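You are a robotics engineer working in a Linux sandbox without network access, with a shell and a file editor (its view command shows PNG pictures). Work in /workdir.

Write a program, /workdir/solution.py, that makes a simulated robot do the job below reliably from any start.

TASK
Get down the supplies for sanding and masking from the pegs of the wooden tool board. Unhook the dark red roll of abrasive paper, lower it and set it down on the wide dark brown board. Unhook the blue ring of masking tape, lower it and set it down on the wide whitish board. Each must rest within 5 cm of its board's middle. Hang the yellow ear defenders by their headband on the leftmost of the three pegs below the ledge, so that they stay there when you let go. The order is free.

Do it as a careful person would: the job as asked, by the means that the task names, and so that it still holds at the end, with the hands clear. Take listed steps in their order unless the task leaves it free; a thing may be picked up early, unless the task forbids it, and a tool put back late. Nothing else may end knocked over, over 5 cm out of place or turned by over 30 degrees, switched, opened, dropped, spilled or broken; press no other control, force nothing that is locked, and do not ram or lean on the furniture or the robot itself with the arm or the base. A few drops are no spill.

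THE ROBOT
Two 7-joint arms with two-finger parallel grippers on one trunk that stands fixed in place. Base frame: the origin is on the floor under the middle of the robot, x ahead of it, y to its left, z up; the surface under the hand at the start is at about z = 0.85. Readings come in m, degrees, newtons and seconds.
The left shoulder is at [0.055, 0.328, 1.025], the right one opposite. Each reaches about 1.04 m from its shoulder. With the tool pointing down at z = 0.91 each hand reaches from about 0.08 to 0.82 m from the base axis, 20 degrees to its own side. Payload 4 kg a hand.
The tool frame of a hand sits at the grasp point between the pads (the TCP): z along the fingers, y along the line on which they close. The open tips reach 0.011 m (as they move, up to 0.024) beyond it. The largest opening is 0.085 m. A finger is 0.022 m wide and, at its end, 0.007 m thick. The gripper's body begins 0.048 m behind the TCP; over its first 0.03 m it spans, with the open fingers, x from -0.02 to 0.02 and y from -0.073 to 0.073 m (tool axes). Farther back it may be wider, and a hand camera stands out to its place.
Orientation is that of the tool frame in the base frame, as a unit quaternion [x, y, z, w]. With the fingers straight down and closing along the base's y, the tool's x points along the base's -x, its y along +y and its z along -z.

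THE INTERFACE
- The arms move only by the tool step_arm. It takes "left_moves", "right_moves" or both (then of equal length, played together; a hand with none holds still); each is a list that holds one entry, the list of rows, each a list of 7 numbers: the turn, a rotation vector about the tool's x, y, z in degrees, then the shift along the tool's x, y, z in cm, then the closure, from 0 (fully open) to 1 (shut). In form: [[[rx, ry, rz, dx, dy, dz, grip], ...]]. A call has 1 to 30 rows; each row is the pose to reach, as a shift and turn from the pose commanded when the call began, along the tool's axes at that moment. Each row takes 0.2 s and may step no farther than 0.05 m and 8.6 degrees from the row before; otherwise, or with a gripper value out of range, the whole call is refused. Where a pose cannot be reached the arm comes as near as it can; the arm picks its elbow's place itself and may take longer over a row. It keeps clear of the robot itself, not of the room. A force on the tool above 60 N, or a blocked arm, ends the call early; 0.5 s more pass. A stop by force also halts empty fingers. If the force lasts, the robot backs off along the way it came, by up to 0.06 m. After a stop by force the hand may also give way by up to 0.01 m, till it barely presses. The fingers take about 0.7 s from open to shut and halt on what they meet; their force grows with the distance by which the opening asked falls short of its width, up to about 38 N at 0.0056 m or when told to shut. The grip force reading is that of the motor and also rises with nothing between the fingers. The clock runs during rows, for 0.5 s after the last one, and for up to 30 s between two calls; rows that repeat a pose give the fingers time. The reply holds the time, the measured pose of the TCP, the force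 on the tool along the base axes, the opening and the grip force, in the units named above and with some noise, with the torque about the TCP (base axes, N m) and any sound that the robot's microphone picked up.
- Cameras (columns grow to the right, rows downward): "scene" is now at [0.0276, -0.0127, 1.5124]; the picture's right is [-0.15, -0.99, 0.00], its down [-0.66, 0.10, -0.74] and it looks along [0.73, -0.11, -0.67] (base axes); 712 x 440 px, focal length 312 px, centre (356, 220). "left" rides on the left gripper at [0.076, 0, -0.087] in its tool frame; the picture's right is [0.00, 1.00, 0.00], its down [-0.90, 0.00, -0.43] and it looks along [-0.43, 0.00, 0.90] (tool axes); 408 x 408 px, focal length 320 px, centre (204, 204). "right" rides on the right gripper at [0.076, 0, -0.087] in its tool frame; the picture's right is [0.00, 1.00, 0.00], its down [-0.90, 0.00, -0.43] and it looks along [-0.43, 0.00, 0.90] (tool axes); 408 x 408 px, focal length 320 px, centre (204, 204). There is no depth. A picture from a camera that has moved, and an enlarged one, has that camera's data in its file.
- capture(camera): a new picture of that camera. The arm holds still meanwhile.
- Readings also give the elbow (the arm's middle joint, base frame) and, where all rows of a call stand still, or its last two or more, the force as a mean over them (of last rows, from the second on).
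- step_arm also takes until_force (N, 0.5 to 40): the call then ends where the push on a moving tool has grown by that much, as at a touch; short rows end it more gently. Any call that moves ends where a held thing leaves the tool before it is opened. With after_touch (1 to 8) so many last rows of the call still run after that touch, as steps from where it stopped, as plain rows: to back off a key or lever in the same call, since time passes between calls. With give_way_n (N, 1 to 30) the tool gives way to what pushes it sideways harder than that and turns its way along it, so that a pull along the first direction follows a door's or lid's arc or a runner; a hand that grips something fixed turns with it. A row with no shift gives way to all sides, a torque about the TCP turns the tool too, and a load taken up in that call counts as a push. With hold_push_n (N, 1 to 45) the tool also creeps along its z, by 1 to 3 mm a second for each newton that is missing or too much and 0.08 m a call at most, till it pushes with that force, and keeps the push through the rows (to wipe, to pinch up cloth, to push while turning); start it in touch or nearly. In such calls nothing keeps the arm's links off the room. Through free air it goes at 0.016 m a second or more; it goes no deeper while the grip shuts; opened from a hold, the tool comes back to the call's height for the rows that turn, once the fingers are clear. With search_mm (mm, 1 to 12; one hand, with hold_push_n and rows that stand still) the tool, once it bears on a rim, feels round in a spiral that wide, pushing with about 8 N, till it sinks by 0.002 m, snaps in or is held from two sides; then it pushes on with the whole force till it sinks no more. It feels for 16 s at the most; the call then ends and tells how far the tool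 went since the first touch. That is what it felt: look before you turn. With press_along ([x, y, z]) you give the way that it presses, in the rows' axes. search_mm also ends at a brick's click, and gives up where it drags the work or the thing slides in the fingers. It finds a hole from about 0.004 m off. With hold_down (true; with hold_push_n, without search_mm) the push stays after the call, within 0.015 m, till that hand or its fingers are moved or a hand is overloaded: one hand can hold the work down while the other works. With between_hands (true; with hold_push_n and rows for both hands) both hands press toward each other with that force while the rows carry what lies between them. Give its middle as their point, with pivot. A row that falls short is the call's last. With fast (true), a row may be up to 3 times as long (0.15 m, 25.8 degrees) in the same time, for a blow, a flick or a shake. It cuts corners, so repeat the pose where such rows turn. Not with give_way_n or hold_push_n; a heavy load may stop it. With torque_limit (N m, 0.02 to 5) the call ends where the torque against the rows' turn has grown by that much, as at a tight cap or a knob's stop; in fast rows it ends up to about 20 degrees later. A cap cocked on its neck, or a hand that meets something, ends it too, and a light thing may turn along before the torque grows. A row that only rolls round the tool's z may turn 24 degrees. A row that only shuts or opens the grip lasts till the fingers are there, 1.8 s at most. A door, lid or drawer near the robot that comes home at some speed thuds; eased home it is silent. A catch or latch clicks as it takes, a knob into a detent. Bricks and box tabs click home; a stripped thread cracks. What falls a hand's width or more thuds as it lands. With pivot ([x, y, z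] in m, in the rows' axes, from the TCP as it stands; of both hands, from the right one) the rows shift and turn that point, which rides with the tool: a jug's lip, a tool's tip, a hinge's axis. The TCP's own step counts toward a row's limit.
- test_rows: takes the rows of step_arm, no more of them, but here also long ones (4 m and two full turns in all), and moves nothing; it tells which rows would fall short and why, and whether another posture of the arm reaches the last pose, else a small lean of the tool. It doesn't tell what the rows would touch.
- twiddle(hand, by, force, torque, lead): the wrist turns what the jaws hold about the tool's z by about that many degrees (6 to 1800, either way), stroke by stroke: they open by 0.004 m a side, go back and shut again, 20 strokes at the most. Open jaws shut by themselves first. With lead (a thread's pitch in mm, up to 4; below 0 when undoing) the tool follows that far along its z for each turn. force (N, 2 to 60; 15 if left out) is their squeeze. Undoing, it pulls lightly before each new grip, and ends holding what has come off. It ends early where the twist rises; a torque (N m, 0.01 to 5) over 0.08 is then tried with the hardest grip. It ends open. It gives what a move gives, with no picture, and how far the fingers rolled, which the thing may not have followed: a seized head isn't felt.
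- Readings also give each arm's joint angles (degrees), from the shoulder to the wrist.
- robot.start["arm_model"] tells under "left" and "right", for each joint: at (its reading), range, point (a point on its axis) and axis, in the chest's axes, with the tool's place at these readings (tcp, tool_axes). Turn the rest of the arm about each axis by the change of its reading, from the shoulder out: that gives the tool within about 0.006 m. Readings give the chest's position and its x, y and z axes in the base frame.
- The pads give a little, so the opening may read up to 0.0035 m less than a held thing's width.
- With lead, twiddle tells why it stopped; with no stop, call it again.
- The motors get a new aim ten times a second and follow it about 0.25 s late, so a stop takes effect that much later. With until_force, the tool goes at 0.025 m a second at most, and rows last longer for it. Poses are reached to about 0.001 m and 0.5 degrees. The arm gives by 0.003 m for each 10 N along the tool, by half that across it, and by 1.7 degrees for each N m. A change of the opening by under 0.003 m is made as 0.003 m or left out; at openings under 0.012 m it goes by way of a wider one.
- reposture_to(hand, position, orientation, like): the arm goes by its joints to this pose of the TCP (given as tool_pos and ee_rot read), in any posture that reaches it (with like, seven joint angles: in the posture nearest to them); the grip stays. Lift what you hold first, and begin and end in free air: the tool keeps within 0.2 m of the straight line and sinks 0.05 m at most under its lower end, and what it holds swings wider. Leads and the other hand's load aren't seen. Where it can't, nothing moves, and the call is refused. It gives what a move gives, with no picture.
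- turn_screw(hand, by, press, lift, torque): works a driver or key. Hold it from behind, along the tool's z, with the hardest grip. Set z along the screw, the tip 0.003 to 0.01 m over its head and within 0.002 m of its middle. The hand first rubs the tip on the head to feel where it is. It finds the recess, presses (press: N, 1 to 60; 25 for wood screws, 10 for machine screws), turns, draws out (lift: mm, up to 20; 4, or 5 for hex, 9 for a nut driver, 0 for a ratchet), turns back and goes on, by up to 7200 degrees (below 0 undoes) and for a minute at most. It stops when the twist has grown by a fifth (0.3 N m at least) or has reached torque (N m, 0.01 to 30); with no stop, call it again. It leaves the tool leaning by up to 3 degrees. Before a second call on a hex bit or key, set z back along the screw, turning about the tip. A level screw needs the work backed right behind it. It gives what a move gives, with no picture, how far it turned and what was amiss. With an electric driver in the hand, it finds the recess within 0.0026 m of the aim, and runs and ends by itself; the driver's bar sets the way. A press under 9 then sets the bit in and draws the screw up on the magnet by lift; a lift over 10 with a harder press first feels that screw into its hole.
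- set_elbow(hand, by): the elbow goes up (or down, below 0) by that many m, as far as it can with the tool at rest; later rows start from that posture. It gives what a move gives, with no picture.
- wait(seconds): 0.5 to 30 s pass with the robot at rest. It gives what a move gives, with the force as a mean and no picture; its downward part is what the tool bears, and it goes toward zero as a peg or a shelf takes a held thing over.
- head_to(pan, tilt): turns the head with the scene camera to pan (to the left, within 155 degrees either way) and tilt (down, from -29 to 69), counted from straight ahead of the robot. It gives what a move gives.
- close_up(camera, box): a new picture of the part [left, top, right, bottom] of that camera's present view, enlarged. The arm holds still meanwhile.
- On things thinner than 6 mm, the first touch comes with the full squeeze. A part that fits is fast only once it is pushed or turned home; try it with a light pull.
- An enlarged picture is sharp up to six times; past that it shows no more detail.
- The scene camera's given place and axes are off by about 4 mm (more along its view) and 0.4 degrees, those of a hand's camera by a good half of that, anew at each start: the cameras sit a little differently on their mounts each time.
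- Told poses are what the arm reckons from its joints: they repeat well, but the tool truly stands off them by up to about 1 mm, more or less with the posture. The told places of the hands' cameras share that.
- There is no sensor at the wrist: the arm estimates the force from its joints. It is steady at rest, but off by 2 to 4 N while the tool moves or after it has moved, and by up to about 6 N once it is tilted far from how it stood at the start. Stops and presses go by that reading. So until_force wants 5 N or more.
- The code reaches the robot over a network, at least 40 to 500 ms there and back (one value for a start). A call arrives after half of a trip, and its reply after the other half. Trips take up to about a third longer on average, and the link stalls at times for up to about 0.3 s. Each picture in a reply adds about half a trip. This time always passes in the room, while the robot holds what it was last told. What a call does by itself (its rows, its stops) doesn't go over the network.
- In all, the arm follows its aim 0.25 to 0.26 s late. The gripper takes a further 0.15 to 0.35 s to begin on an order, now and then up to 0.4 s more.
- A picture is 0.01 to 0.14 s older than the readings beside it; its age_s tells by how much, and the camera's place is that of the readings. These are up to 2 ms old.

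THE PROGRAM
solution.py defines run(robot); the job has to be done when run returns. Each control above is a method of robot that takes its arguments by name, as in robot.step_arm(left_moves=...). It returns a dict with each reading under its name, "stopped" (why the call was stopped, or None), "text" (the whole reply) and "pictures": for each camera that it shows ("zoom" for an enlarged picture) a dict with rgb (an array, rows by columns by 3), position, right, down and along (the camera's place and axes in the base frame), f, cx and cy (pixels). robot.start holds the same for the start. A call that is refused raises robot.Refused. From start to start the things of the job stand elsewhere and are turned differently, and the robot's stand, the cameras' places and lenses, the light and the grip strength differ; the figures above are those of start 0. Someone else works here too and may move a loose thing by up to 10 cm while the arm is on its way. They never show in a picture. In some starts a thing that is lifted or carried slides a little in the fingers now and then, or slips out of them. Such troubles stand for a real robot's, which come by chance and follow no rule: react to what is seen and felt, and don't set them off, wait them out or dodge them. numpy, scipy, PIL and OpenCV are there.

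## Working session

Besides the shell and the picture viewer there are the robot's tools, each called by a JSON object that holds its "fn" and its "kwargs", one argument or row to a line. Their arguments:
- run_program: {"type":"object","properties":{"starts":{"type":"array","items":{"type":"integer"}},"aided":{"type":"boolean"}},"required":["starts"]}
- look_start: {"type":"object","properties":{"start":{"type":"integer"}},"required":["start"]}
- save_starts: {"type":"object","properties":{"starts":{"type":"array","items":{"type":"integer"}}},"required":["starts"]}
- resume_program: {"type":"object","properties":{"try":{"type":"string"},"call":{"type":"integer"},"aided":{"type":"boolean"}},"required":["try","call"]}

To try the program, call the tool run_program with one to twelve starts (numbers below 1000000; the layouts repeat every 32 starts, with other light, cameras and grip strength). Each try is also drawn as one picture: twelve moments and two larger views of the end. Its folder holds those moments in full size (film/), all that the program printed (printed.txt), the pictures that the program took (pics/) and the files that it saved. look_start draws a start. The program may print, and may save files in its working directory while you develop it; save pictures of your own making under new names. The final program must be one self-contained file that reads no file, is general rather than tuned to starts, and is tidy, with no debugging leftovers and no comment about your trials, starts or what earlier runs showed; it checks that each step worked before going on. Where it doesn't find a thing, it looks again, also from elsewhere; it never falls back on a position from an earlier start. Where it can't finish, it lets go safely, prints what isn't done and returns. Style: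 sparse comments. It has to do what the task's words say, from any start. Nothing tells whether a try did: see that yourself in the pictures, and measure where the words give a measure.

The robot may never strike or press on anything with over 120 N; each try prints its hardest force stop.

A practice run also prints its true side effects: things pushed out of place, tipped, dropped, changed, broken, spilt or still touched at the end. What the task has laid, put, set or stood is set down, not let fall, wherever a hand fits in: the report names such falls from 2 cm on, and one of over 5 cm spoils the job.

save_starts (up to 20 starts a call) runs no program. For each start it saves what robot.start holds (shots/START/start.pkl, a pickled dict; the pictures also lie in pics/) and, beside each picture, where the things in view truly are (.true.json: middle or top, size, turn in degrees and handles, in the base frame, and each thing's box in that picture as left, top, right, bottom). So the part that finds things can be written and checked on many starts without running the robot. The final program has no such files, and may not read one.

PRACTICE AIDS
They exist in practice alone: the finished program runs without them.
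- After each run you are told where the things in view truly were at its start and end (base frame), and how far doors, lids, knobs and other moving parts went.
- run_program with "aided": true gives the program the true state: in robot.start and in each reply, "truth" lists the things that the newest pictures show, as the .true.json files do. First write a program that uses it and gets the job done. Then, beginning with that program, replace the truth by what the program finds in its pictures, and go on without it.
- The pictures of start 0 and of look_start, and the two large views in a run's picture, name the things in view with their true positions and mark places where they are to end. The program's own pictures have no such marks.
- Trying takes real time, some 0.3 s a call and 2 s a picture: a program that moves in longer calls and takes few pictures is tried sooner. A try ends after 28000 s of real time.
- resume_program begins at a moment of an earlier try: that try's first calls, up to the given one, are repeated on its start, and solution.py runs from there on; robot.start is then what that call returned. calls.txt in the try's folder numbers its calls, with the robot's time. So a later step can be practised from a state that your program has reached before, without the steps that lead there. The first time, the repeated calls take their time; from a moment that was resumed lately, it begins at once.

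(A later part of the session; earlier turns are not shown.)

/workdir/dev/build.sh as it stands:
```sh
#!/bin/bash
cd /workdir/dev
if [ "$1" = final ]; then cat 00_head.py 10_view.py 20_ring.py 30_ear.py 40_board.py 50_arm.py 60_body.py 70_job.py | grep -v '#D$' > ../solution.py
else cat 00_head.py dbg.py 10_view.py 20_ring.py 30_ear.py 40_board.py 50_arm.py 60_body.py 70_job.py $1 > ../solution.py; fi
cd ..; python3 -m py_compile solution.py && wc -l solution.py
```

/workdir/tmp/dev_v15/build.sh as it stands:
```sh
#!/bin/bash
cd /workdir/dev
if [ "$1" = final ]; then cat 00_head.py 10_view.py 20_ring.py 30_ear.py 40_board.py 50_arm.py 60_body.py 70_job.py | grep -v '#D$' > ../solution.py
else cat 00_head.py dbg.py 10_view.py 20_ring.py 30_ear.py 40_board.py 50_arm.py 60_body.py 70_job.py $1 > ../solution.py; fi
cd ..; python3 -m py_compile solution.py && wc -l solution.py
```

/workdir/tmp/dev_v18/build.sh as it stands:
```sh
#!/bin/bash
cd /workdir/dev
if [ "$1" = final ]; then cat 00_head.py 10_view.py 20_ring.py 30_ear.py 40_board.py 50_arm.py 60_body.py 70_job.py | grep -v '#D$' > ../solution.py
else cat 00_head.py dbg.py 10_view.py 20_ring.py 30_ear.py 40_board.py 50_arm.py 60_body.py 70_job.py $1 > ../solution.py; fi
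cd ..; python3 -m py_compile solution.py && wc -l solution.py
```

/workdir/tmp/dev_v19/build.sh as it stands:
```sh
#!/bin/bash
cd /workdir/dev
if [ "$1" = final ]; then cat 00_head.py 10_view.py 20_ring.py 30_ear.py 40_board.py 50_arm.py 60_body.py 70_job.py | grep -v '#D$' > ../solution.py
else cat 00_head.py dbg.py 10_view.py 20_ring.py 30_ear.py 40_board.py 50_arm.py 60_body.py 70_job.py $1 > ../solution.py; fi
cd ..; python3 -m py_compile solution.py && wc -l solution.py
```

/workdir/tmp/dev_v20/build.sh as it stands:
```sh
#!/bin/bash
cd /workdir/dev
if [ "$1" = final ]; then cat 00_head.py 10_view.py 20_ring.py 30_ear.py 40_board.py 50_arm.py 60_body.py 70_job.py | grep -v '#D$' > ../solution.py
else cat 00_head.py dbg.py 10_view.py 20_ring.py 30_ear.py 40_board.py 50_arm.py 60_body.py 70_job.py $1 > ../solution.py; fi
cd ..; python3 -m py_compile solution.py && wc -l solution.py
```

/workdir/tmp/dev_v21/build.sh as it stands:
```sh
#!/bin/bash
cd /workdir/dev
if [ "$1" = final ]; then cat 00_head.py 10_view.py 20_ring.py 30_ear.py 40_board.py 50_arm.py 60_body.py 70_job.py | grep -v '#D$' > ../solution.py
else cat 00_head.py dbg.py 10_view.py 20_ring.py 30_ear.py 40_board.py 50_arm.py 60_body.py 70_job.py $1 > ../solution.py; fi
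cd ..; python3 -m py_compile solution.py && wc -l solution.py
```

```bash
cd /workdir && dev/build.sh final && wc -l solution.py && awk 'length>120' solution.py; grep -n "log(\|_LOG" solution.py; cat solution.py | sed -n 1,420p
```

```text
1401 solution.py
1401 solution.py
93:        r, g, b = np.log(cv2.GaussianBlur(self.rgb.astype(np.float32), (0, 0), 0.8) + 4).transpose(2, 0, 1)
"""Take the tape and the abrasive roll off their pegs, lay them on their boards, hang up the ear defenders."""
from collections import Counter, namedtuple
from functools import cached_property, partial
from itertools import product

import cv2
import numpy as np
from scipy.optimize import least_squares, minimize
from scipy.spatial.transform import Rotation as Rot

X, Y, Z = np.eye(3)
BENCH = 0.85
HANDS = ('left', 'right')

Ring = namedtuple('Ring', 'name colour outer inner face width board')
Board = namedtuple('Board', 'name pale height')
Plan = namedtuple('Plan', 'hand pose grasp gap')
Cargo = namedtuple('Cargo', 'name balls resting refit')
TAPE = Ring('masking tape', 'blue', 0.056, 0.038, 0.041, 0.025, Board('whitish board', True, 0.020))
ROLL = Ring('abrasive roll', 'red', 0.0495, 0.025, 0.025, 0.036, Board('dark brown board', False, 0.022))
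BOARD_SIZE = np.array([0.24, 0.11])
PEG_RADIUS = 0.005
PEG_LENGTH = 0.077
LEDGE_EDGE = np.array([-0.03, 0, 0.11])  # its lower front edge, from a peg's tip


class Trouble(Exception):
    """A step did not work out."""


def unit(v):
    v = np.asarray(v, float)
    return v / np.linalg.norm(v)


def frame(z, y):
    """Rotation matrix with the given z axis and a y axis as near to y as can be."""
    z = unit(z)
    y = unit(y - z * (z @ y))
    return np.column_stack([np.cross(y, z), y, z])


def turn(axis, degrees):
    return Rot.from_rotvec(unit(axis) * np.radians(degrees)).as_matrix()


def angle(a, b):
    return np.degrees(np.arccos(np.clip(unit(a) @ unit(b), -1, 1)))


def placed(pose, local):
    """A pose (origin, axes) that is given in the frame of another."""
    return pose[0] + pose[1] @ local[0], pose[1] @ local[1]


def inverse(pose):
    return -pose[0] @ pose[1], pose[1].T


def apart(a, b):
    """Difference of two poses in metres, with a turn counted at 5 cm from the origin."""
    return np.linalg.norm(a[0] - b[0]) + 0.05 * Rot.from_matrix(a[1].T @ b[1]).magnitude()


def circle(centre, axis, radius, n=48):
    R = frame(axis, np.eye(3)[np.argmin(np.abs(axis))])
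    t = np.linspace(0, 2 * np.pi, n, endpoint=False)
    return centre + radius * (np.outer(np.cos(t), R[:, 0]) + np.outer(np.sin(t), R[:, 1]))


def climb(score, steps, rounds=1):
    """The offset from zero, searched in units of the given steps, with the highest score."""
    steps, x = np.asarray(steps, float), np.zeros(len(steps))
    for size in 0.5 ** np.arange(rounds):
        simplex = x + size * np.vstack([np.zeros(len(x)), np.eye(len(x))])
        x = minimize(lambda v: -score(v * steps), x, method='Nelder-Mead',
                     options={'initial_simplex': simplex, 'xatol': 0.03, 'fatol': 1e9, 'maxfev': 70 * len(x)}).x
    return x * steps


# ---------------------------------------------------------------- pictures

class View:
    """One picture with its camera, and the colour measures drawn from it."""

    def __init__(self, picture, cast=(0, 0)):
        self.origin = np.array(picture['position'], float)
        self.axes = np.array([picture[k] for k in ('right', 'down', 'along')], float)
        self.f = picture['f']
        self.centre = np.array([picture['cx'], picture['cy']]) - 0.5
        self.rgb = np.asarray(picture['rgb'])
        self.shape = self.rgb.shape[:2]
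        r, g, b = np.log(cv2.GaussianBlur(self.rgb.astype(np.float32), (0, 0), 0.8) + 4).transpose(2, 0, 1)
        self.light, self.warmth, self.purple = g, r - b - cast[0], r + b - 2 * g - cast[1]
        self.hidden = np.zeros(self.shape, np.uint8)

    def off_wood(self, image):
        """A colour measure, counted from its usual value on the wood in this picture."""
        wood = (self.hidden == 0) & (self.warmth > 0.15) & (np.abs(self.purple) < 0.2) & (self.light > 4)
        return image - np.median(image[wood] if wood.sum() > 500 else image)

    @cached_property
    def tint(self):
        """Near 0 on wood, lit or shaded; well below 0 on black and on steel."""
        return self.off_wood(self.warmth + 0.28 * self.light)

    @cached_property
    def yellow(self):
        level = np.minimum((-0.22 - self.purple) / 0.08, (self.warmth + 0.28 * self.light - 1.85) / 0.1)
        level = np.minimum(level, (self.light - 3.9) / 0.2)
        return (np.clip(level, -1, 1) * (1 - self.hidden)).astype(np.float32)

    @cached_property
    def black(self):
        level = np.minimum((-0.19 - self.tint) / 0.1, (5.1 - self.light) / 0.2)
        return (np.clip(level, -1, 1) * (1 - self.hidden)).astype(np.float32)

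    @cached_property
    def glare(self):
        """Where a colour channel is at the end of its range."""
        rgb = cv2.GaussianBlur(self.rgb.astype(np.float32), (0, 0), 1.2)
        return (rgb > 0.96 * np.maximum(np.percentile(rgb, 99.5, axis=(0, 1)), 225)).any(-1)

    @cached_property
    def clutter(self):
        odd = (np.abs(self.tint) > 0.1) | (np.abs(self.off_wood(self.purple)) > 0.07)
        return (odd & ~self.glare | (self.off_wood(self.light) < -0.6)).astype(np.float32)

    def depth(self, points):
        return (points - self.origin) @ self.axes[2]

    def project(self, points):
        c = (points - self.origin) @ self.axes.T
        return c[..., :2] / np.maximum(c[..., 2:], 0.005) * self.f + self.centre

    def ray(self, pixel):
        return unit(np.append((np.asarray(pixel) - self.centre) / self.f, 1) @ self.axes)

    def at_height(self, pixel, z):
        ray = self.ray(pixel)
        return self.origin + ray * (z - self.origin[2]) / min(ray[2], -1e-3)

    def outline(self, points):
        return cv2.convexHull(np.clip(self.project(points), -2e4, 2e4).astype(np.float32))[:, 0]

    def paint(self, mask, points, value=1):
        cv2.fillConvexPoly(mask, np.round(self.outline(points) * 8).astype(np.int32), value, shift=3)
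        return mask

    def sample(self, image, points):
        """Values of an image at these places, and whether each place is in plain sight."""
        uv = self.project(points).astype(np.float32)
        flat = uv.reshape(-1, 1, 2) if uv.ndim == 2 else uv
        values = cv2.remap(image, flat, None, cv2.INTER_LINEAR, borderMode=cv2.BORDER_REPLICATE)
        hidden = cv2.remap(self.hidden, flat, None, cv2.INTER_NEAREST, borderValue=1)
        seen = (hidden.reshape(uv.shape[:-1]) == 0) & (self.depth(points) > 0.02)
        return values.reshape(uv.shape[:-1] + image.shape[2:]), seen

    def mask(self, colour):
        if colour == 'blue':
            m = (self.warmth < -0.35) & (self.light > 2.6)
        elif colour == 'red':
            m = (self.purple > 0.19) & (self.warmth > 0.42) & (self.warmth < 1.5) & (self.light > 2.6)
        else:
            m = self.yellow > 0
        m = cv2.medianBlur(m.astype(np.uint8), 3)
        return cv2.morphologyEx(m, cv2.MORPH_CLOSE, np.ones((3, 3))) & (1 - self.hidden)


def colour_cast(picture):
    """A camera's white balance: how much too warm and too purple it shows the lit part of the bench."""
    view = View(picture)
    lit = view.light > np.median(view.light)
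    return np.median(view.warmth[lit]) - 0.32, np.median(view.purple[lit]) + 0.045


def inside_by(polygon, pixels):
    """How far each pixel lies inside a convex polygon (below 0: outside)."""
    edge = np.roll(polygon, -1, 0) - polygon
    normal = edge[:, ::-1] * [-1, 1] / (np.linalg.norm(edge, axis=1, keepdims=True) + 1e-9)
    normal *= np.sign(((polygon.mean(0) - polygon) * normal).sum(1, keepdims=True))
    return (pixels @ normal.T - (polygon * normal).sum(1)).min(1)


def finger_blocks(opening):
    """Convex blocks, in the tool frame, that cover the fingers and their links."""
    tip, g = finger_tip(opening), opening / 2

    def slab(x, y0, y1, *zs):
        return np.array(list(product((-x, x), (y0, y1), zs)))

    blocks = [slab(0.0125, g - 0.002, g + 0.009, tip + 0.001, tip - 0.04),
              np.vstack([slab(0.01, g, g + 0.014, tip - 0.006), slab(0.016, g - 0.002, g + 0.022, tip - 0.046)]),
              np.vstack([slab(0.021, g - 0.004, g + 0.016, tip - 0.04), slab(0.021, 0.003, 0.03, -0.07)]),
              np.vstack([slab(0.016, g, g + 0.04, tip - 0.04), slab(0.016, 0.01, 0.073, -0.07)])]
    return blocks + [b * [1, -1, 1] for b in blocks]


def finger_tip(opening):
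    return 0.024 - 0.013 * (max(opening, 0) / 0.085) ** 2.5


# ---------------------------------------------------------------- rings

def ring_rims(ring, centre, axis, eye):
    """Points on the two outer rims, and on the coloured face's inner rim that is turned to the eye."""
    half = axis * ring.width / 2 * np.sign(axis @ (eye - centre) or 1)
    rim = circle(centre, axis, ring.outer)
    return np.vstack([rim + half, rim - half]), circle(centre + half, axis, ring.face)


def ring_mask(ring, centre, axis, view):
    body, hole = ring_rims(ring, centre, axis, view.origin)
    return view.paint(view.paint(np.zeros(view.shape, np.uint8), body), hole, 0)


def ring_match(ring, centre, axis, view, blob):
    """Overlap of a coloured blob with the part of the ring that should show."""
    model = ring_mask(ring, centre, axis, view) & (1 - view.hidden)
    return (model & blob).sum() / max((model | blob).sum(), 1)


def blob_edge(view, blob):
    rim = cv2.morphologyEx(blob, cv2.MORPH_GRADIENT, cv2.getStructuringElement(cv2.MORPH_CROSS, (3, 3)))
    rim[cv2.dilate(view.hidden, np.ones((5, 5))) > 0] = 0
    pixels = np.argwhere(rim)[:, ::-1].astype(float)
    return pixels[np.linspace(0, len(pixels) - 1, min(len(pixels), 300)).astype(int)]


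def fit_ring(ring, centre, axis, edges, stiffness=1.0):
    """Pose of the ring whose outline runs along the edge pixels of (view, pixels) pairs."""
    basis = frame(axis, np.eye(3)[np.argmin(np.abs(axis))])

    def pose(x):
        return centre + x[:3] * 0.01, unit(basis @ [x[3] * 0.2, x[4] * 0.2, 1])

    def misfit(x):
        out = [x * 0.3 * stiffness]
        for view, pixels in edges:
            body, hole = ring_rims(ring, *pose(x), view.origin)
            out.append(np.minimum(inside_by(view.outline(body), pixels), -inside_by(view.outline(hole), pixels)))
        return np.concatenate(out)

    x = np.ones(5) * 1e-3
    for loss, scale in (('soft_l1', 4), ('cauchy', 1)):
        x = least_squares(lambda d: misfit(x + d - 1), np.ones(5), loss=loss, f_scale=scale,
                          diff_step=3e-3, max_nfev=25, xtol=1e-3).x + x - 1
    return pose(x)


def ring_candidates(ring, view, near=None, within=0.2):
    """(match, centre, axis) for each blob that may be the ring, the best first."""
    count, labels, stats, _ = cv2.connectedComponentsWithStats(view.mask(ring.colour))
    axes = [X, Z, Y, unit(X + Y), unit(X - Y), unit(X + Z), unit(X - Z), unit(Y + Z), unit(Y - Z)]
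    found = []
    for i in 1 + np.argsort(-stats[1:count, cv2.CC_STAT_AREA])[:6]:
        blob = (labels == i).astype(np.uint8)
        pixels = blob_edge(view, blob)
        if len(pixels) < 60:
            continue
        middle, radius = cv2.minEnclosingCircle(pixels.astype(np.float32))
        ray = view.ray(middle)
        centre = view.origin + ray * 1.05 * ring.outer * view.f / radius / (ray @ view.axes[2]) ** 1.5
        if near is not None and np.linalg.norm(np.cross(near - view.origin, ray)) > within:
            continue
        best = (0,)
        guesses = sorted(((ring_match(ring, centre, a, view, blob), k) for k, a in enumerate(axes)), reverse=True)
        for first, k in guesses[:3]:
            if first < 0.35 or best[0] > 0.88:
                break
            c, a = fit_ring(ring, centre, axes[k], [(view, pixels)])
            if c[2] > BENCH - 0.04 and (near is None or np.linalg.norm(c - near) < within):
                best = max(best, (ring_match(ring, c, a, view, blob), c, a), key=lambda fit: fit[0])
        if best[0] > 0.45:
            found.append(best)
    return sorted(found, key=lambda fit: -fit[0])


def find_ring(ring, view, near=None, like=None):
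    """The ring's pose at the tool board or on the bench, and its match; or None."""
    for match, centre, axis in ring_candidates(ring, view, near):
        at_wall = centre[0] > 0.75 and centre[2] < BENCH + 0.45
        if match > 0.62 and (at_wall or centre[2] < BENCH + 0.11):
            return settled(ring, ring_pose(centre, axis, like)), match
    return None


def follow_ring(ring, view, pose, stiffness=1.0):
    """The ring's pose, where it shows close to the given one; else None."""
    centre, axis = pose[0], pose[1][:, 2]
    _, labels = cv2.connectedComponents(view.mask(ring.colour))
    touched = np.unique(labels[ring_mask(ring, centre, axis, view) > 0])
    blob = np.isin(labels, touched[touched > 0]).astype(np.uint8)
    pixels = blob_edge(view, blob)
    if len(pixels) < 60:
        return None
    centre, axis = fit_ring(ring, centre, axis, [(view, pixels)], stiffness)
    return (centre, frame(axis, pose[1][:, 1])) if ring_match(ring, centre, axis, view, blob) > 0.72 else None


def ring_pose(centre, axis, like=None):
    """A ring's own frame: z along its axis, away from the hand; y toward the wall that is pinched."""
    if like is None:
        like = frame(unit(X - 2 * Z), Y if abs(axis[1]) < 0.8 else X)
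    return centre, frame(axis * np.sign(axis @ like[:, 2]), like[:, 1])


def settled(ring, pose):
    """A ring that seems to lie nearly flat does lie flat."""
    (x, y, z), axes = pose
    if angle(axes[:, 2], -Z) > 15:
        return pose
    return np.array([x, y, max(z, BENCH + ring.width / 2)]), frame(-Z, axes[:, 1])


def track_ring(ring, views, pose):
    seen = follow_ring(ring, views[-1], pose)
    if seen is None or apart(seen, pose) > 0.02:
        found = find_ring(ring, views[-1], *pose)
        seen = found[0] if found else seen
    return seen and settled(ring, seen)


def fit_held_ring(ring, view, tool, held):
    """The ring's pose in the tool frame after it has slid or turned between the pads."""
    pose = placed(tool, held)
    seen = follow_ring(ring, view, pose, 2.0)
    if seen is None:
        fits = [fit for fit in ring_candidates(ring, view, pose[0], 0.08) if fit[0] > 0.72]
        seen = ring_pose(*fits[0][1:], pose[1]) if fits else pose
    return placed(inverse(tool), seen)


def ring_grasp(ring, lean, roll):
    """Tool pose in the ring's frame for a pinch on its wall, and the width that the fingers meet."""
    sin, cos = abs(np.sin(np.radians(lean))), np.cos(np.radians(lean))
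    sunk = min(ring.width - 0.005, 0.028) - 0.013 * sin
    inner = np.sqrt(ring.inner ** 2 - ((0.011 + sunk / 2 * sin) / cos) ** 2)
    axes = turn(Y, lean) @ turn(Z, roll)
    wall = np.array([0, ring.outer + inner, sunk - ring.width]) / 2
    return (wall + axes[:, 2] * (sunk / 2 / cos - 0.023), axes), ring.outer - inner


def ring_flat(ring, top, way):
    return top + Z * ring.width / 2, frame(-Z, way)


def ring_on(ring, pose, place, tolerance):
    d = pose[0] - ring_flat(ring, *place)[0]
    return np.hypot(*d[:2]) < tolerance and abs(d[2]) < 0.025 and angle(pose[1][:, 2], -Z) < 20


# ---------------------------------------------------------------- ear defenders

# Their own frame: origin in the middle of the headband's arc, y toward its crown, z across the band.
BAND_RADIUS, BAND_HALF_WIDTH, CUP_DROP = 0.054, 0.016, 0.0835
HOOK_DEPTH = 0.03
DEFENDER_BALLS = np.array([[0.03, -CUP_DROP, 0, 0.052], [-0.03, -CUP_DROP, 0, 0.052], [0, 0.02, 0, 0.045]])


def band_point(degrees, radius=BAND_RADIUS):
    return radius * np.array([np.sin(np.radians(degrees)), np.cos(np.radians(degrees)), 0])


def defender_pieces():
    """Convex pieces as (points, label): 1 is black, 2 is yellow."""
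    def section(degrees):
        half = BAND_HALF_WIDTH * min(1, (142 - abs(degrees)) / 55)
        return [band_point(degrees, BAND_RADIUS + r) + Z * z for r in (-0.0025, 0.0025) for z in (-half, half)]

    def cup(*slices):
        return np.vstack([circle(np.zeros(3), X, size, 16) * [1, 0.05, 0.041] + [x, -CUP_DROP, 0]
                          for x, size in slices])

    steps = np.linspace(-112, 112, 13)
    pieces = [(np.array(section(a) + section(b)), 1) for a, b in zip(steps, steps[1:])]
    for side in ([1, 1, 1], [-1, 1, 1]):
        pieces.append((cup((0.0135, 0.9), (0.018, 0.97), (0.0275, 0.97)) * side, 1))
        pieces.append((cup((0.0275, 1), (0.035, 1), (0.051, 0.875), (0.059, 0.59)) * side, 2))
    return pieces


DEFENDERS = defender_pieces()
DEFENDER_POINTS = np.vstack([points for points, _ in DEFENDERS])


def lying(x, y, yaw, side=0):
    """Their pose on the bench: flat on both cups and the band's edge, or (side 1 or -1) on the back of one cup."""
    if side:
        return np.array([x, y, BENCH + 0.064]), turn(Z, yaw) @ turn(Y, -90 * side)
    return np.array([x, y, BENCH + 0.026]), turn(Z, yaw) @ turn(X, -10.5)


def side_of(pose):
    return round(0.7 * pose[1][2, 0])


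def swung(pose, yaw):
    """Their pose turned about the upright through their middle."""
    middle = pose[0] - pose[1][:, 1] * CUP_DROP / 2
    return middle + turn(Z, yaw) @ (pose[0] - middle), turn(Z, yaw) @ pose[1]


def tipped(pose):
    """A pose in the same place, with one cup on the bench, from which they settle flat."""
    origin, axes = pose[0], frame(Z, pose[1][:, 1]) @ turn(Y, -35)
    return origin + Z * (BENCH - lowest((origin, axes))), axes


def hanging(peg):
    """Their pose on the peg with this tip, the cups held a little away from the wall."""
    axes = turn(Y, 8) @ frame(-X, Z)
    return peg - axes[:, 2] * HOOK_DEPTH - axes[:, 1] * (BAND_RADIUS - 0.004 - PEG_RADIUS), axes


def hanging_askew(peg, pitch, yaw):
    """A pose on the peg, turned about the crown and drawn off the wall, and how far the crown is behind the tip."""
    origin, axes = hanging(peg)
    crown, spin = origin + axes @ band_point(0), turn(Z, yaw) @ turn(Y, -pitch)
    origin, turned = crown + spin @ (origin - crown), spin @ axes
```

```bash
cd /workdir && sed -n 420,900p solution.py
```

```text
    origin, turned = crown + spin @ (origin - crown), spin @ axes
    drawn = max(origin[0] + (DEFENDER_POINTS @ turned[0]).max() + 0.006 - peg[0] - PEG_LENGTH, 0)
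    return (origin + axes[:, 2] * drawn, turned), HOOK_DEPTH - drawn


def nudged(pose, x):
    return pose[0] + x[:3], Rot.from_rotvec(x[3:]).as_matrix() @ pose[1]


def draw_defenders(view, origin, axes):
    image = np.zeros(view.shape, np.uint8)
    placed = [(origin + points @ axes.T, label) for points, label in DEFENDERS]
    for points, label in sorted(placed, key=lambda piece: -np.linalg.norm(piece[0].mean(0) - view.origin)):
        if view.depth(points).min() > 0.01:
            view.paint(image, points, label)
    return image


def colour_areas(view, pose, near):
    """Square centimetres of their black and of their yellow parts that show that colour, less those that don't."""
    image = draw_defenders(view, *pose)
    x, y, w, h = cv2.boundingRect(image)
    box = np.s_[y:y + h, x:x + w]
    agree = [colour[box][image[box] == label].sum() for label, colour in ((1, view.black), (2, view.yellow))]
    return np.array(agree) * (100 * view.depth(near) / view.f) ** 2


def defenders_score(views, pose, near):
    return np.mean([colour_areas(view, pose, near) @ [2, 1] for view in views])


def defenders_match(view, pose):
    """Share of their visible black parts, or of the yellow ones if less, that has the right colour."""
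    image = draw_defenders(view, *pose) * (1 - view.hidden)
    black, yellow = image == 1, image == 2
    share = (view.black[black] > -0.5).sum() / max(black.sum(), 100)
    return min(share, (view.yellow[yellow] > -0.5).mean()) if yellow.sum() > 0.5 * black.sum() + 1 else share


def fit_lying(views, pose):
    origin, axes = pose
    start = np.array([*origin[:2], np.degrees(np.arctan2(-axes[0, 1], axes[1, 1]))])
    rest = partial(lying, side=side_of(pose))
    return rest(*start + climb(lambda d: defenders_score(views, rest(*start + d), origin), [0.008, 0.008, 6], 2))


def lowest(pose):
    return pose[0][2] + (DEFENDER_POINTS @ pose[1][2]).min()


def fit_loose(views, pose, on_bench):
    steps = np.array([0.008] * 3 + [0.15] * 3)

    def score(d):
        new = nudged(pose, d)
        afloat = max(abs(lowest(new) - BENCH - 0.015) - 0.015, 0) if on_bench else 0
        return defenders_score(views, new, pose[0]) - 0.05 * ((d / steps) ** 2).sum() - 2000 * afloat

    return nudged(pose, climb(score, steps, 3))


def refit_defenders(views, pose):
    """At rest on the bare bench unless another pose is clearly the better one."""
    flat = fit_lying(views, pose)
    raised = flat[0] + 0.025 * unit(views[-1].origin - flat[0]), flat[1]
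    fits = [flat] + [fit_loose(views, start, True) for start in (pose, raised)]
    scores = [defenders_score(views, fit, pose[0]) for fit in fits]
    scores[0] += 0.07 * abs(scores[0])
    return fits[np.argmax(scores)]


def find_defenders(view, near=None):
    """Their pose on or just over the bench, or None."""
    def evidence(pose):
        areas = colour_areas(view, pose, pose[0])
        return min(areas @ [2, 1], 5 * areas.min())

    count, _, stats, middles = cv2.connectedComponentsWithStats(view.mask('yellow'))
    fits = []
    for i in 1 + np.argsort(-stats[1:count, cv2.CC_STAT_AREA])[:8]:
        cup = view.at_height(middles[i], BENCH + 0.05)
        area = stats[i, cv2.CC_STAT_AREA] * (view.depth(cup) / view.f) ** 2
        if 3e-4 < area < 0.012 and 0.16 < cup[0] < 1.05 and (near is None or np.linalg.norm(cup - near) < 0.3):
            for side, height, offsets, tries in ((0, 0.05, (-0.043, 0.043), 3), (1, 0.11, (0,), 1)):
                cup = view.at_height(middles[i], BENCH + height)
                guesses = [lying(*(cup + turn(Z, yaw) @ [offset, CUP_DROP, 0])[:2], yaw, side)
                           for yaw in range(0, 360, 15) for offset in offsets]
                guesses.sort(key=lambda pose: -defenders_score([view], pose, cup))
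                fits += [fit_lying([view], pose) for pose in guesses[:tries]]
    if not fits:
        return None
    pose = refit_defenders([view], max(fits, key=evidence))
    return pose if defenders_match(view, pose) > 0.55 and evidence(pose) > 40 else None


def track_defenders(views, pose):
    """Their pose from all these views together. Views from before they were moved are thrown out."""
    while True:
        seen = refit_defenders(views, pose)
        if min(defenders_match(view, seen) for view in views) > 0.68 and defenders_score(views, seen, seen[0]) > 30:
            return seen
        if len(views) == 1:
            return find_defenders(views[0], pose[0])
        del views[:-1]


def fit_held_band(view, tool, held):
    """Their pose in the tool frame after the band has slid or turned between the pads."""
    pad, steps = Z * 0.012, np.array([0.004, 0.004, 0.08, 0.08, 0.08])

    def pose(x):
        spin = Rot.from_rotvec(x[2:]).as_matrix()
        return pad + spin @ (held[0] - pad) + [x[0], 0, x[1]], spin @ held[1]

    def score(x):
        return defenders_score([view], placed(tool, pose(x)), tool[0]) - 0.1 * ((x / steps) ** 2).sum()

    best = pose(climb(score, steps, 2))
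    return best if defenders_match(view, placed(tool, best)) > 0.6 else held


def on_peg(view, peg):
    pose = fit_loose([view], hanging(peg), False)
    crown, wanted = (placed(p, (band_point(0), np.eye(3)))[0] for p in (pose, hanging(peg)))
    return defenders_match(view, pose) > 0.55 and np.linalg.norm(crown - wanted) < 0.05


def band_grasp(degrees, lean):
    """Tool pose in their frame for a pinch on the band, beside its crown and with the camera on the crown's side."""
    radial = unit(band_point(degrees))
    axes = frame(-Z, radial * np.sign(degrees)) @ turn(Y, lean)
    return radial * 0.052 + Z * 0.003 - axes[:, 2] * 0.0115, axes


def edge_grasp(lean, roll):
    """Tool pose in their frame for a pinch across both edges of the band, next to one cup."""
    axes = frame(-X, Z) @ turn(Y, lean) @ turn(Z, roll)
    return band_point(80) - axes[:, 2] * 0.005, axes


# ---------------------------------------------------------------- boards and pegs

CELL = 0.004


def bench_grid(middle, half, z):
    xs, ys = (m + np.arange(-h, h, CELL) for m, h in zip(middle[:2], half))
    return np.stack(np.meshgrid(xs, ys, [z], indexing='ij'), -1)[:, :, 0]


def board_signs(board, view, grid):
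    """Per cell: 1 where it looks like the board and -1 like the bench; and the change of that look along x and y."""
    if board.pale:
        measure = -(view.warmth + 0.15 * view.light) / 0.15
    else:
        measure = (view.purple - 0.03 * view.light) / 0.11
    other = view.mask('blue') | view.mask('red') | view.mask('yellow') | (view.light < 3.3)
    other |= (view.tint < -0.3) & ~view.glare
    layers = np.dstack([cv2.GaussianBlur(measure, (0, 0), 1.2), cv2.dilate(other, np.ones((5, 5))), view.glare])
    values, seen = view.sample(layers.astype(np.float32), grid)
    level, seen, glare = values[..., 0], seen & (values[..., 1] < 0.5), values[..., 2] > 0.5
    across = np.outer([-1, -1, 0, 1, 1], [1, 1, 1]) / 6
    slope = np.dstack([cv2.filter2D(level, -1, kernel) for kernel in (across, across.T)])
    slope[cv2.erode(seen.astype(np.uint8), np.ones((5, 5))) == 0] = np.nan
    area = (seen & glare) * np.float32(0 if board.pale else -1)
    seen &= ~glare
    if seen.sum() > 200:
        bench = np.percentile(level[seen], 30)
        for size in ((200, 200), (50, 50), (50, 50)):
            bare = (seen & (np.abs(level - bench) < 0.5)).astype(np.float32)
            total, share = (cv2.blur(cv2.blur(image, size), size) for image in (bare * level, bare))
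            bench = (total + 0.01 * bench) / (share + 0.01)
        area += np.clip((level - bench - 0.45) * 4, -1, 1) * (seen & (level - bench < 2.2))
    return area, slope


def find_board(board, views, before=None):
    """The middle of the board's top and its long way, or None. With 'before' it follows a board seen earlier."""
    middle, half = (before[0], (0.27, 0.27)) if before else (np.array([0.48, 0]), (0.33, 0.9))
    grid = bench_grid(middle, half, BENCH + board.height)
    areas, slopes = zip(*(board_signs(board, view, grid) for view in views))
    area = sum(areas)
    like, unlike = np.minimum(area, 3 * area), np.minimum(-0.7 * area, -1.4 * area)
    cells = bench_grid(np.zeros(2), (0.16, 0.16), 0)
    best = None
    for yaw in range(0, 180, 3):
        axes = turn(Z, yaw)
        along = cells @ axes[:, :2]
        beyond = np.abs(along) - BOARD_SIZE / 2
        border = (beyond.max(-1) > 0.004) & (beyond.max(-1) < 0.024)
        terms = [(like, (beyond.max(-1) < 0) * 0.05), (unlike, border * 0.05)]
        for k, side in product((0, 1), (1, -1)):
            drop = np.nansum(np.clip((np.array(slopes) @ axes[:2, k] * -side - 0.15) * 5, -1, 1), 0)
            edge = np.maximum(1 - np.abs(beyond[..., k]) / CELL, 0) * (beyond[..., 1 - k] < 0)
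            terms.append((drop, edge * (along[..., k] * side > 0) * (1.5, 1)[k]))
        score = sum(cv2.filter2D(image.astype(np.float32), -1, weight, borderType=cv2.BORDER_CONSTANT)
                    for image, weight in terms) * CELL / (2 * BOARD_SIZE.sum())
        if before:
            score = score - 0.6 * np.linalg.norm(grid - before[0], axis=-1) + 0.05 * abs(axes[:, 0] @ before[1])
        cell = np.unravel_index(np.argmax(score), score.shape)
        if best is None or score[cell] > best[0]:
            best = score[cell], grid[cell], axes[:, 0]
    return best[1:] if best[0] > (0.4 if before else 0.75) else None


def find_peg(views, near, slack):
    """The bare steel tip of a peg, and how clearly it shows in the worst of the views."""
    steps = [np.arange(-s, s, 0.001) for s in slack]
    grid = near + np.stack(np.meshgrid(*steps, indexing='ij'), -1).reshape(len(steps[0]), -1, 3)
    spots = []
    for view in views:
        size = PEG_RADIUS * view.f / view.depth(near)
        spot = cv2.GaussianBlur(view.warmth, (0, 0), 2.5 * size) - cv2.GaussianBlur(view.warmth, (0, 0), 0.6 * size)
        values, seen = view.sample(spot, grid)
        spots.append(values * seen)
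    cell = np.unravel_index(np.argmax(np.sum(spots, 0) + np.min(spots, 0)), grid.shape[:2])
    return grid[cell], min(s[cell] for s in spots)


# ---------------------------------------------------------------- arms

def rot_z(a):
    c, s, o, i = np.cos(a), np.sin(a), np.zeros_like(a), np.ones_like(a)
    return np.moveaxis(np.array([[c, -s, o], [s, c, o], [o, o, i]]), (0, 1), (-2, -1))


def rot_y(a):
    c, s, o, i = np.cos(a), np.sin(a), np.zeros_like(a), np.ones_like(a)
    return np.moveaxis(np.array([[c, o, s], [o, i, o], [-s, o, c]]), (0, 1), (-2, -1))


def euler_zyz(R, flip):
    return (np.arctan2(flip * R[:, 1, 2], flip * R[:, 0, 2]), flip * np.arccos(np.clip(R[:, 2, 2], -1, 1)),
            np.arctan2(flip * R[:, 2, 1], -flip * R[:, 2, 0]))


class Arm:
    """Kinematics of one arm, worked out from the robot's own model of it."""

    def __init__(self, model, chest):
        points = np.array(model['point'] + [model['tcp']], float)
        axes = np.array(model['axis'], float)
        self.tool = np.array(model['tool_axes'], float).T
        for i, at in enumerate(model['at']):
            R = turn(axes[i], -at)
            points[i + 1:] = (points[i + 1:] - points[i]) @ R.T + points[i]
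            axes[i + 1:] = axes[i + 1:] @ R.T
            self.tool = R @ self.tool
        self.points = points + chest
        self.sign = np.sign([axes[i, 1 if i % 2 else 2] for i in range(7)])
        self.low, self.high = np.array(model['range'], float).T
        self.shoulder = np.array([*self.points[0, :2], self.points[1, 2]])
        self.upper, self.fore, self.hand = np.diff(self.points[[1, 3, 5, 7], 2])

    def forward(self, q):
        """Elbow, wrist, TCP and tool axes for each row of joint angles."""
        a = np.radians(np.atleast_2d(q)) * self.sign
        R, p, places = np.eye(3), self.points[0], []
        for i in range(7):
            R = R @ (rot_y if i % 2 else rot_z)(a[:, i])
            p = p + R @ (self.points[i + 1] - self.points[i])
            places.append(p)
        return places[2], places[4], places[6], R @ self.tool

    def postures(self, p, R):
        """Joint angles that reach a pose, for a sweep of elbow places."""
        line = p - self.hand * R[:, 2] - self.shoulder
        d = np.linalg.norm(line)
        if not 0.2 < d < self.upper + self.fore - 0.01:
            return np.zeros((0, 7))
        n = line / d
        up = unit(Z - n * n[2])
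        swivel = np.radians(np.arange(-70, 71, 5.0))
        along = (d * d + self.upper ** 2 - self.fore ** 2) / (2 * d)
        out = np.outer(np.cos(swivel), up) + np.outer(np.sin(swivel), np.cross(n, up))
        elbow = n * along + out * np.sqrt(self.upper ** 2 - along ** 2)
        u, f = elbow / self.upper, (line - elbow) / self.fore
        y = np.cross(u, f)
        y /= np.linalg.norm(y, axis=1, keepdims=True)
        upper = np.stack([np.cross(y, u), y, u], -1)
        bend = np.arccos(np.clip((u * f).sum(1), -1, 1))
        wrist = np.swapaxes(upper @ rot_y(bend), 1, 2) @ R @ self.tool.T
        q = np.degrees(np.concatenate([np.column_stack([*euler_zyz(upper, a), bend, *euler_zyz(wrist, b)])
                                       for a in (1, -1) for b in (1, -1)])) * self.sign
        return q[((q > self.low + 4) & (q < self.high - 4)).all(1)]

    def strain(self, q):
        """Low for an elbow-up posture far from the joints' ends and from a stretched arm."""
        room = np.minimum(q - self.low, self.high - q)
        return (((q / [110, 400, 55, 1e3, 90, 300, 200]) ** 2).sum(-1) + np.exp(-(room - 4) / 9).sum(-1) * 2
                + (np.maximum(60 - q[..., 3], 0) / 20) ** 2 + 0.4 * np.exp(-(q[..., 5] / 15) ** 2))

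    def effort(self, p, R):
        q = self.postures(p, R)
        return self.strain(q).min() if len(q) else np.inf


# ---------------------------------------------------------------- moving

# Balls (x, y, z, radius) in the tool frame that cover fingers, gripper, camera and wrist.
HAND_BALLS = np.array([[0, 0.03, 0, 0.025], [0, -0.03, 0, 0.025], [0, 0.045, -0.055, 0.03], [0, -0.045, -0.055, 0.03],
                       [0.076, 0, -0.09, 0.025], [0, 0, -0.11, 0.05], [0.04, 0, -0.16, 0.06], [0, 0, -0.22, 0.05]])


class Body:
    """The robot's controls, with paths that keep clear of the room."""

    def __init__(self, robot):
        self.robot = robot
        self.now = robot.start
        chest = np.array(robot.start['chest position'])
        self.arms = {h: Arm(robot.start['arm_model'][h], chest) for h in HANDS}
        self.casts = {camera: colour_cast(picture) for camera, picture in robot.start['pictures'].items()}
        self.closure = dict.fromkeys(HANDS, 0.0)
        self.load = dict.fromkeys(HANDS)
        self.peg = None

    def call(self, control, **args):
        reply = getattr(self.robot, control)(**args)
        if 'left_tool_pos' in reply:
            self.now = reply
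        return reply

    def pose(self, hand):
        return np.array(self.now[hand + '_tool_pos']), Rot.from_quat(self.now[hand + '_ee_rot']).as_matrix()

    def joints(self, hand):
        return np.array(self.now[hand + '_joint angles'], float)

    def width(self, hand):
        return self.now[hand + '_gripper_width']

    def balls(self, hand, q, load=True):
        """Centres (postures, balls, 3) and radii of balls that cover the arm and what it holds."""
        arm = self.arms[hand]
        elbow, wrist, tcp, R = arm.forward(q)
        t = np.linspace(0, 1, 5)[:, None]
        upper = arm.shoulder + (elbow - arm.shoulder)[:, None] * t[:-1]
        fore = elbow[:, None] + (wrist - elbow)[:, None] * t
        tool = HAND_BALLS if self.load[hand] is None or not load else np.vstack([HAND_BALLS, self.load[hand]])
        centres = np.concatenate([upper, fore, tcp[:, None] + tool[:, :3] @ np.swapaxes(R, 1, 2)], 1)
        return centres, np.concatenate([[0.07] * 5, [0.06] * 4, tool[:, 3]])

    def clearance(self, hand, q):
        """Least distance of each posture from the bench with its things, the tool board and the other arm."""
        centres, radii = self.balls(hand, q)
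        x, _, z = np.moveaxis(centres, -1, 0)
        gaps = [np.maximum(z - BENCH - 0.07, 0.16 - x)]
        if self.peg is not None:
            ahead, left, _ = np.moveaxis(centres - self.peg, -1, 0)
            gaps += [-0.03 - ahead,
                     np.maximum(-0.1 - ahead, z - BENCH - 0.2),
                     np.maximum(-0.42 - ahead, 0.33 - left),
                     np.max([-0.3 - ahead, 0.85 + left, z - BENCH - 0.25], 0)]
        other = HANDS[1 - HANDS.index(hand)]
        others, sizes = self.balls(other, self.joints(other))
        gaps.append((np.linalg.norm(centres[:, :, None] - others[0], axis=-1) - sizes).min(-1))
        return (np.min(gaps, 0) - radii)[:, 1:].min(1)

    def passable(self, hand, a, b):
        """Whether the straight joint path is clear, or at least never tighter than at its ends."""
        gaps = self.clearance(hand, np.linspace(a, b, 25))
        ramp = np.minimum(np.linspace(gaps[0], gaps[0] + 0.08, 25), np.linspace(gaps[-1] + 0.08, gaps[-1], 25))
        return bool((gaps >= np.minimum(ramp, 0.025) - 0.01).all())

    def best_postures(self, hand, p, R, after):
        arm = self.arms[hand]
        q = arm.postures(p, R)
        if not len(q):
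            return q
        gaps = self.clearance(hand, q)
        cost = arm.strain(q) + np.abs(q - after).max(1) / 150 + 30 * np.maximum(0.02 - gaps, 0)
        return q[[i for i in np.argsort(cost) if gaps[i] > -0.1][:8]]

    def route(self, hand, goals):
        """Postures that lead by clear joint paths to one of the goals, with as few stops as can be."""
        arm, start = self.arms[hand], self.joints(hand)
        for goal in goals:
            if self.passable(hand, start, goal):
                return [goal]
        chance = np.random.default_rng(0)
        for goal in goals:
            stops = start + (goal - start) * chance.random((800, 1))
            stops += chance.normal(size=(800, 7)) * chance.random((800, 1)) * [35, 25, 15, 35, 25, 35, 0]
            stops = stops[((stops > arm.low + 5) & (stops < arm.high - 5)).all(1)]
            stops = stops[self.clearance(hand, stops) > 0.025]
            length = np.linalg.norm(stops - start, axis=1) + np.linalg.norm(stops - goal, axis=1)
            rise = np.maximum(arm.forward(stops)[2][:, 2] - BENCH - 0.45, 0)
            outward, inward = [], []
            for q in stops[np.argsort(length + 10 * arm.strain(stops) + 600 * rise)[:200]]:
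                first, second = self.passable(hand, start, q), self.passable(hand, q, goal)
                if first and second:
                    return [q, goal]
                outward += [q] * first
                inward += [q] * second
            for a, b in product(outward[:15], inward[:15]):
                if self.passable(hand, a, b):
                    return [a, b, goal]
        raise Trouble(f'the {hand} arm finds no clear way')

    def go(self, hand, p, R):
        """Travel through free air along a clear path of the joints."""
        route = self.route(hand, self.best_postures(hand, p, R, self.joints(hand))[::2])
        _, _, ps, Rs = self.arms[hand].forward(np.array(route))
        ps[-1], Rs[-1] = p, R
        for stop in zip(ps, Rs, route):
            if self.load[hand] is not None or not self.reposture(hand, *stop):
                self.sweep(hand, *stop)

    def reposture(self, hand, p, R, q):
        try:
            reply = self.call('reposture_to', hand=hand, position=p.tolist(),
                              orientation=Rot.from_matrix(R).as_quat().tolist(), like=q.tolist())
        except self.robot.Refused:
            return False
        if reply['stopped']:
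            raise Trouble(f'the {hand} arm was stopped on its way')
        return True

    def sweep(self, hand, p, R, q):
        """Lead the tool, gently at both ends, along the curve that it draws when the joints go straight to q."""
        share = np.linspace(0, 1, 400)[:, None]
        _, _, ps, Rs = self.arms[hand].forward(np.linspace(self.joints(hand), q, 400))
        p0, R0 = self.pose(hand)
        ps += (1 - share) * (p0 - ps[0]) + share * (p - ps[-1])
        first, last = (Rot.from_matrix(a @ b.T).as_rotvec() for a, b in ((R0, Rs[0]), (R, Rs[-1])))
        turns = Rot.from_rotvec((1 - share) * first + share * last) * Rot.from_matrix(Rs)
        steps = np.maximum(np.linalg.norm(np.diff(ps, axis=0), axis=1) / 0.022,
                           np.degrees((turns[1:] * turns[:-1].inv()).magnitude()) / 3.8)
        done = np.append(0, np.cumsum(steps))
        t = np.linspace(0, 1, int(done[-1]) + 3)[1:]
        picks = np.minimum(np.searchsorted(done, done[-1] * t * t * (3 - 2 * t)), 399)
        stopped = self.play(hand, list(zip(ps[picks], turns[picks].as_matrix())))
        if stopped:
            raise Trouble(f'the {hand} arm was stopped on its way')

    def slide(self, hand, p, R=None, step=0.02, touch=None):
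        """Move along a straight line. Tells whether a touch or stop ended it."""
        p0, R0 = self.pose(hand)
        spin = np.zeros(3) if R is None else Rot.from_matrix(R0.T @ R).as_rotvec()
        n = int(np.ceil(max(np.linalg.norm(p - p0) / step, np.degrees(np.linalg.norm(spin)) / 4, 2)))
        return self.play(hand, [(p0 + (p - p0) * s, R0 @ Rot.from_rotvec(spin * s).as_matrix())
                                for s in np.arange(1, n + 1) / n], touch)

    def play(self, hand, path, touch=None):
        guard = {'until_force': touch} if touch else {}
        for i in range(0, len(path), 30):
            p0, R0 = self.pose(hand)
            rows = [[*Rot.from_matrix(R0.T @ R).as_rotvec(degrees=True).tolist(), *(100 * (p - p0) @ R0).tolist(),
                     self.closure[hand]] for p, R in path[i:i + 30]]
            reply = self.call('step_arm', **{hand + '_moves': [rows]}, **guard)
            self.check_load(hand, reply)
            if reply['stopped']:
                return True
            (p, R), (p1, R1) = path[i:i + 30][-1], self.pose(hand)
            if np.linalg.norm(p1 - p) > 0.02 or Rot.from_matrix(R1.T @ R).magnitude() > 0.12:
                raise Trouble(f'the {hand} arm falls short')
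        return False

    def reach(self, hand, p, R):
        p0, R0 = self.pose(hand)
        if np.linalg.norm(p - p0) > 0.13 or Rot.from_matrix(R0.T @ R).magnitude() > 0.5:
            self.go(hand, p, R)
        elif self.slide(hand, p, R):
            raise Trouble(f'the {hand} arm was stopped on its way')

    def feel(self, hand, p, R, force, slack):
        """Move slowly to p or to a touch, and tell how far short the tool ends. An early touch is tried again."""
        for again in range(3):
            before = self.pose(hand)[0]
            stopped = self.slide(hand, p, R, step=0.004, touch=force)
            short = np.linalg.norm(self.pose(hand)[0] - p) if stopped else 0.0
            if short < slack or again and np.linalg.norm(self.pose(hand)[0] - before) < 0.005:
                break
        return short

    def grip(self, hand, opening):
        self.closure[hand] = float(np.clip(1 - opening / 0.085, 0, 1))
        self.call('step_arm', **{hand + '_moves': [[[0] * 6 + [self.closure[hand]]] * 3]})
        return self.width(hand)
```

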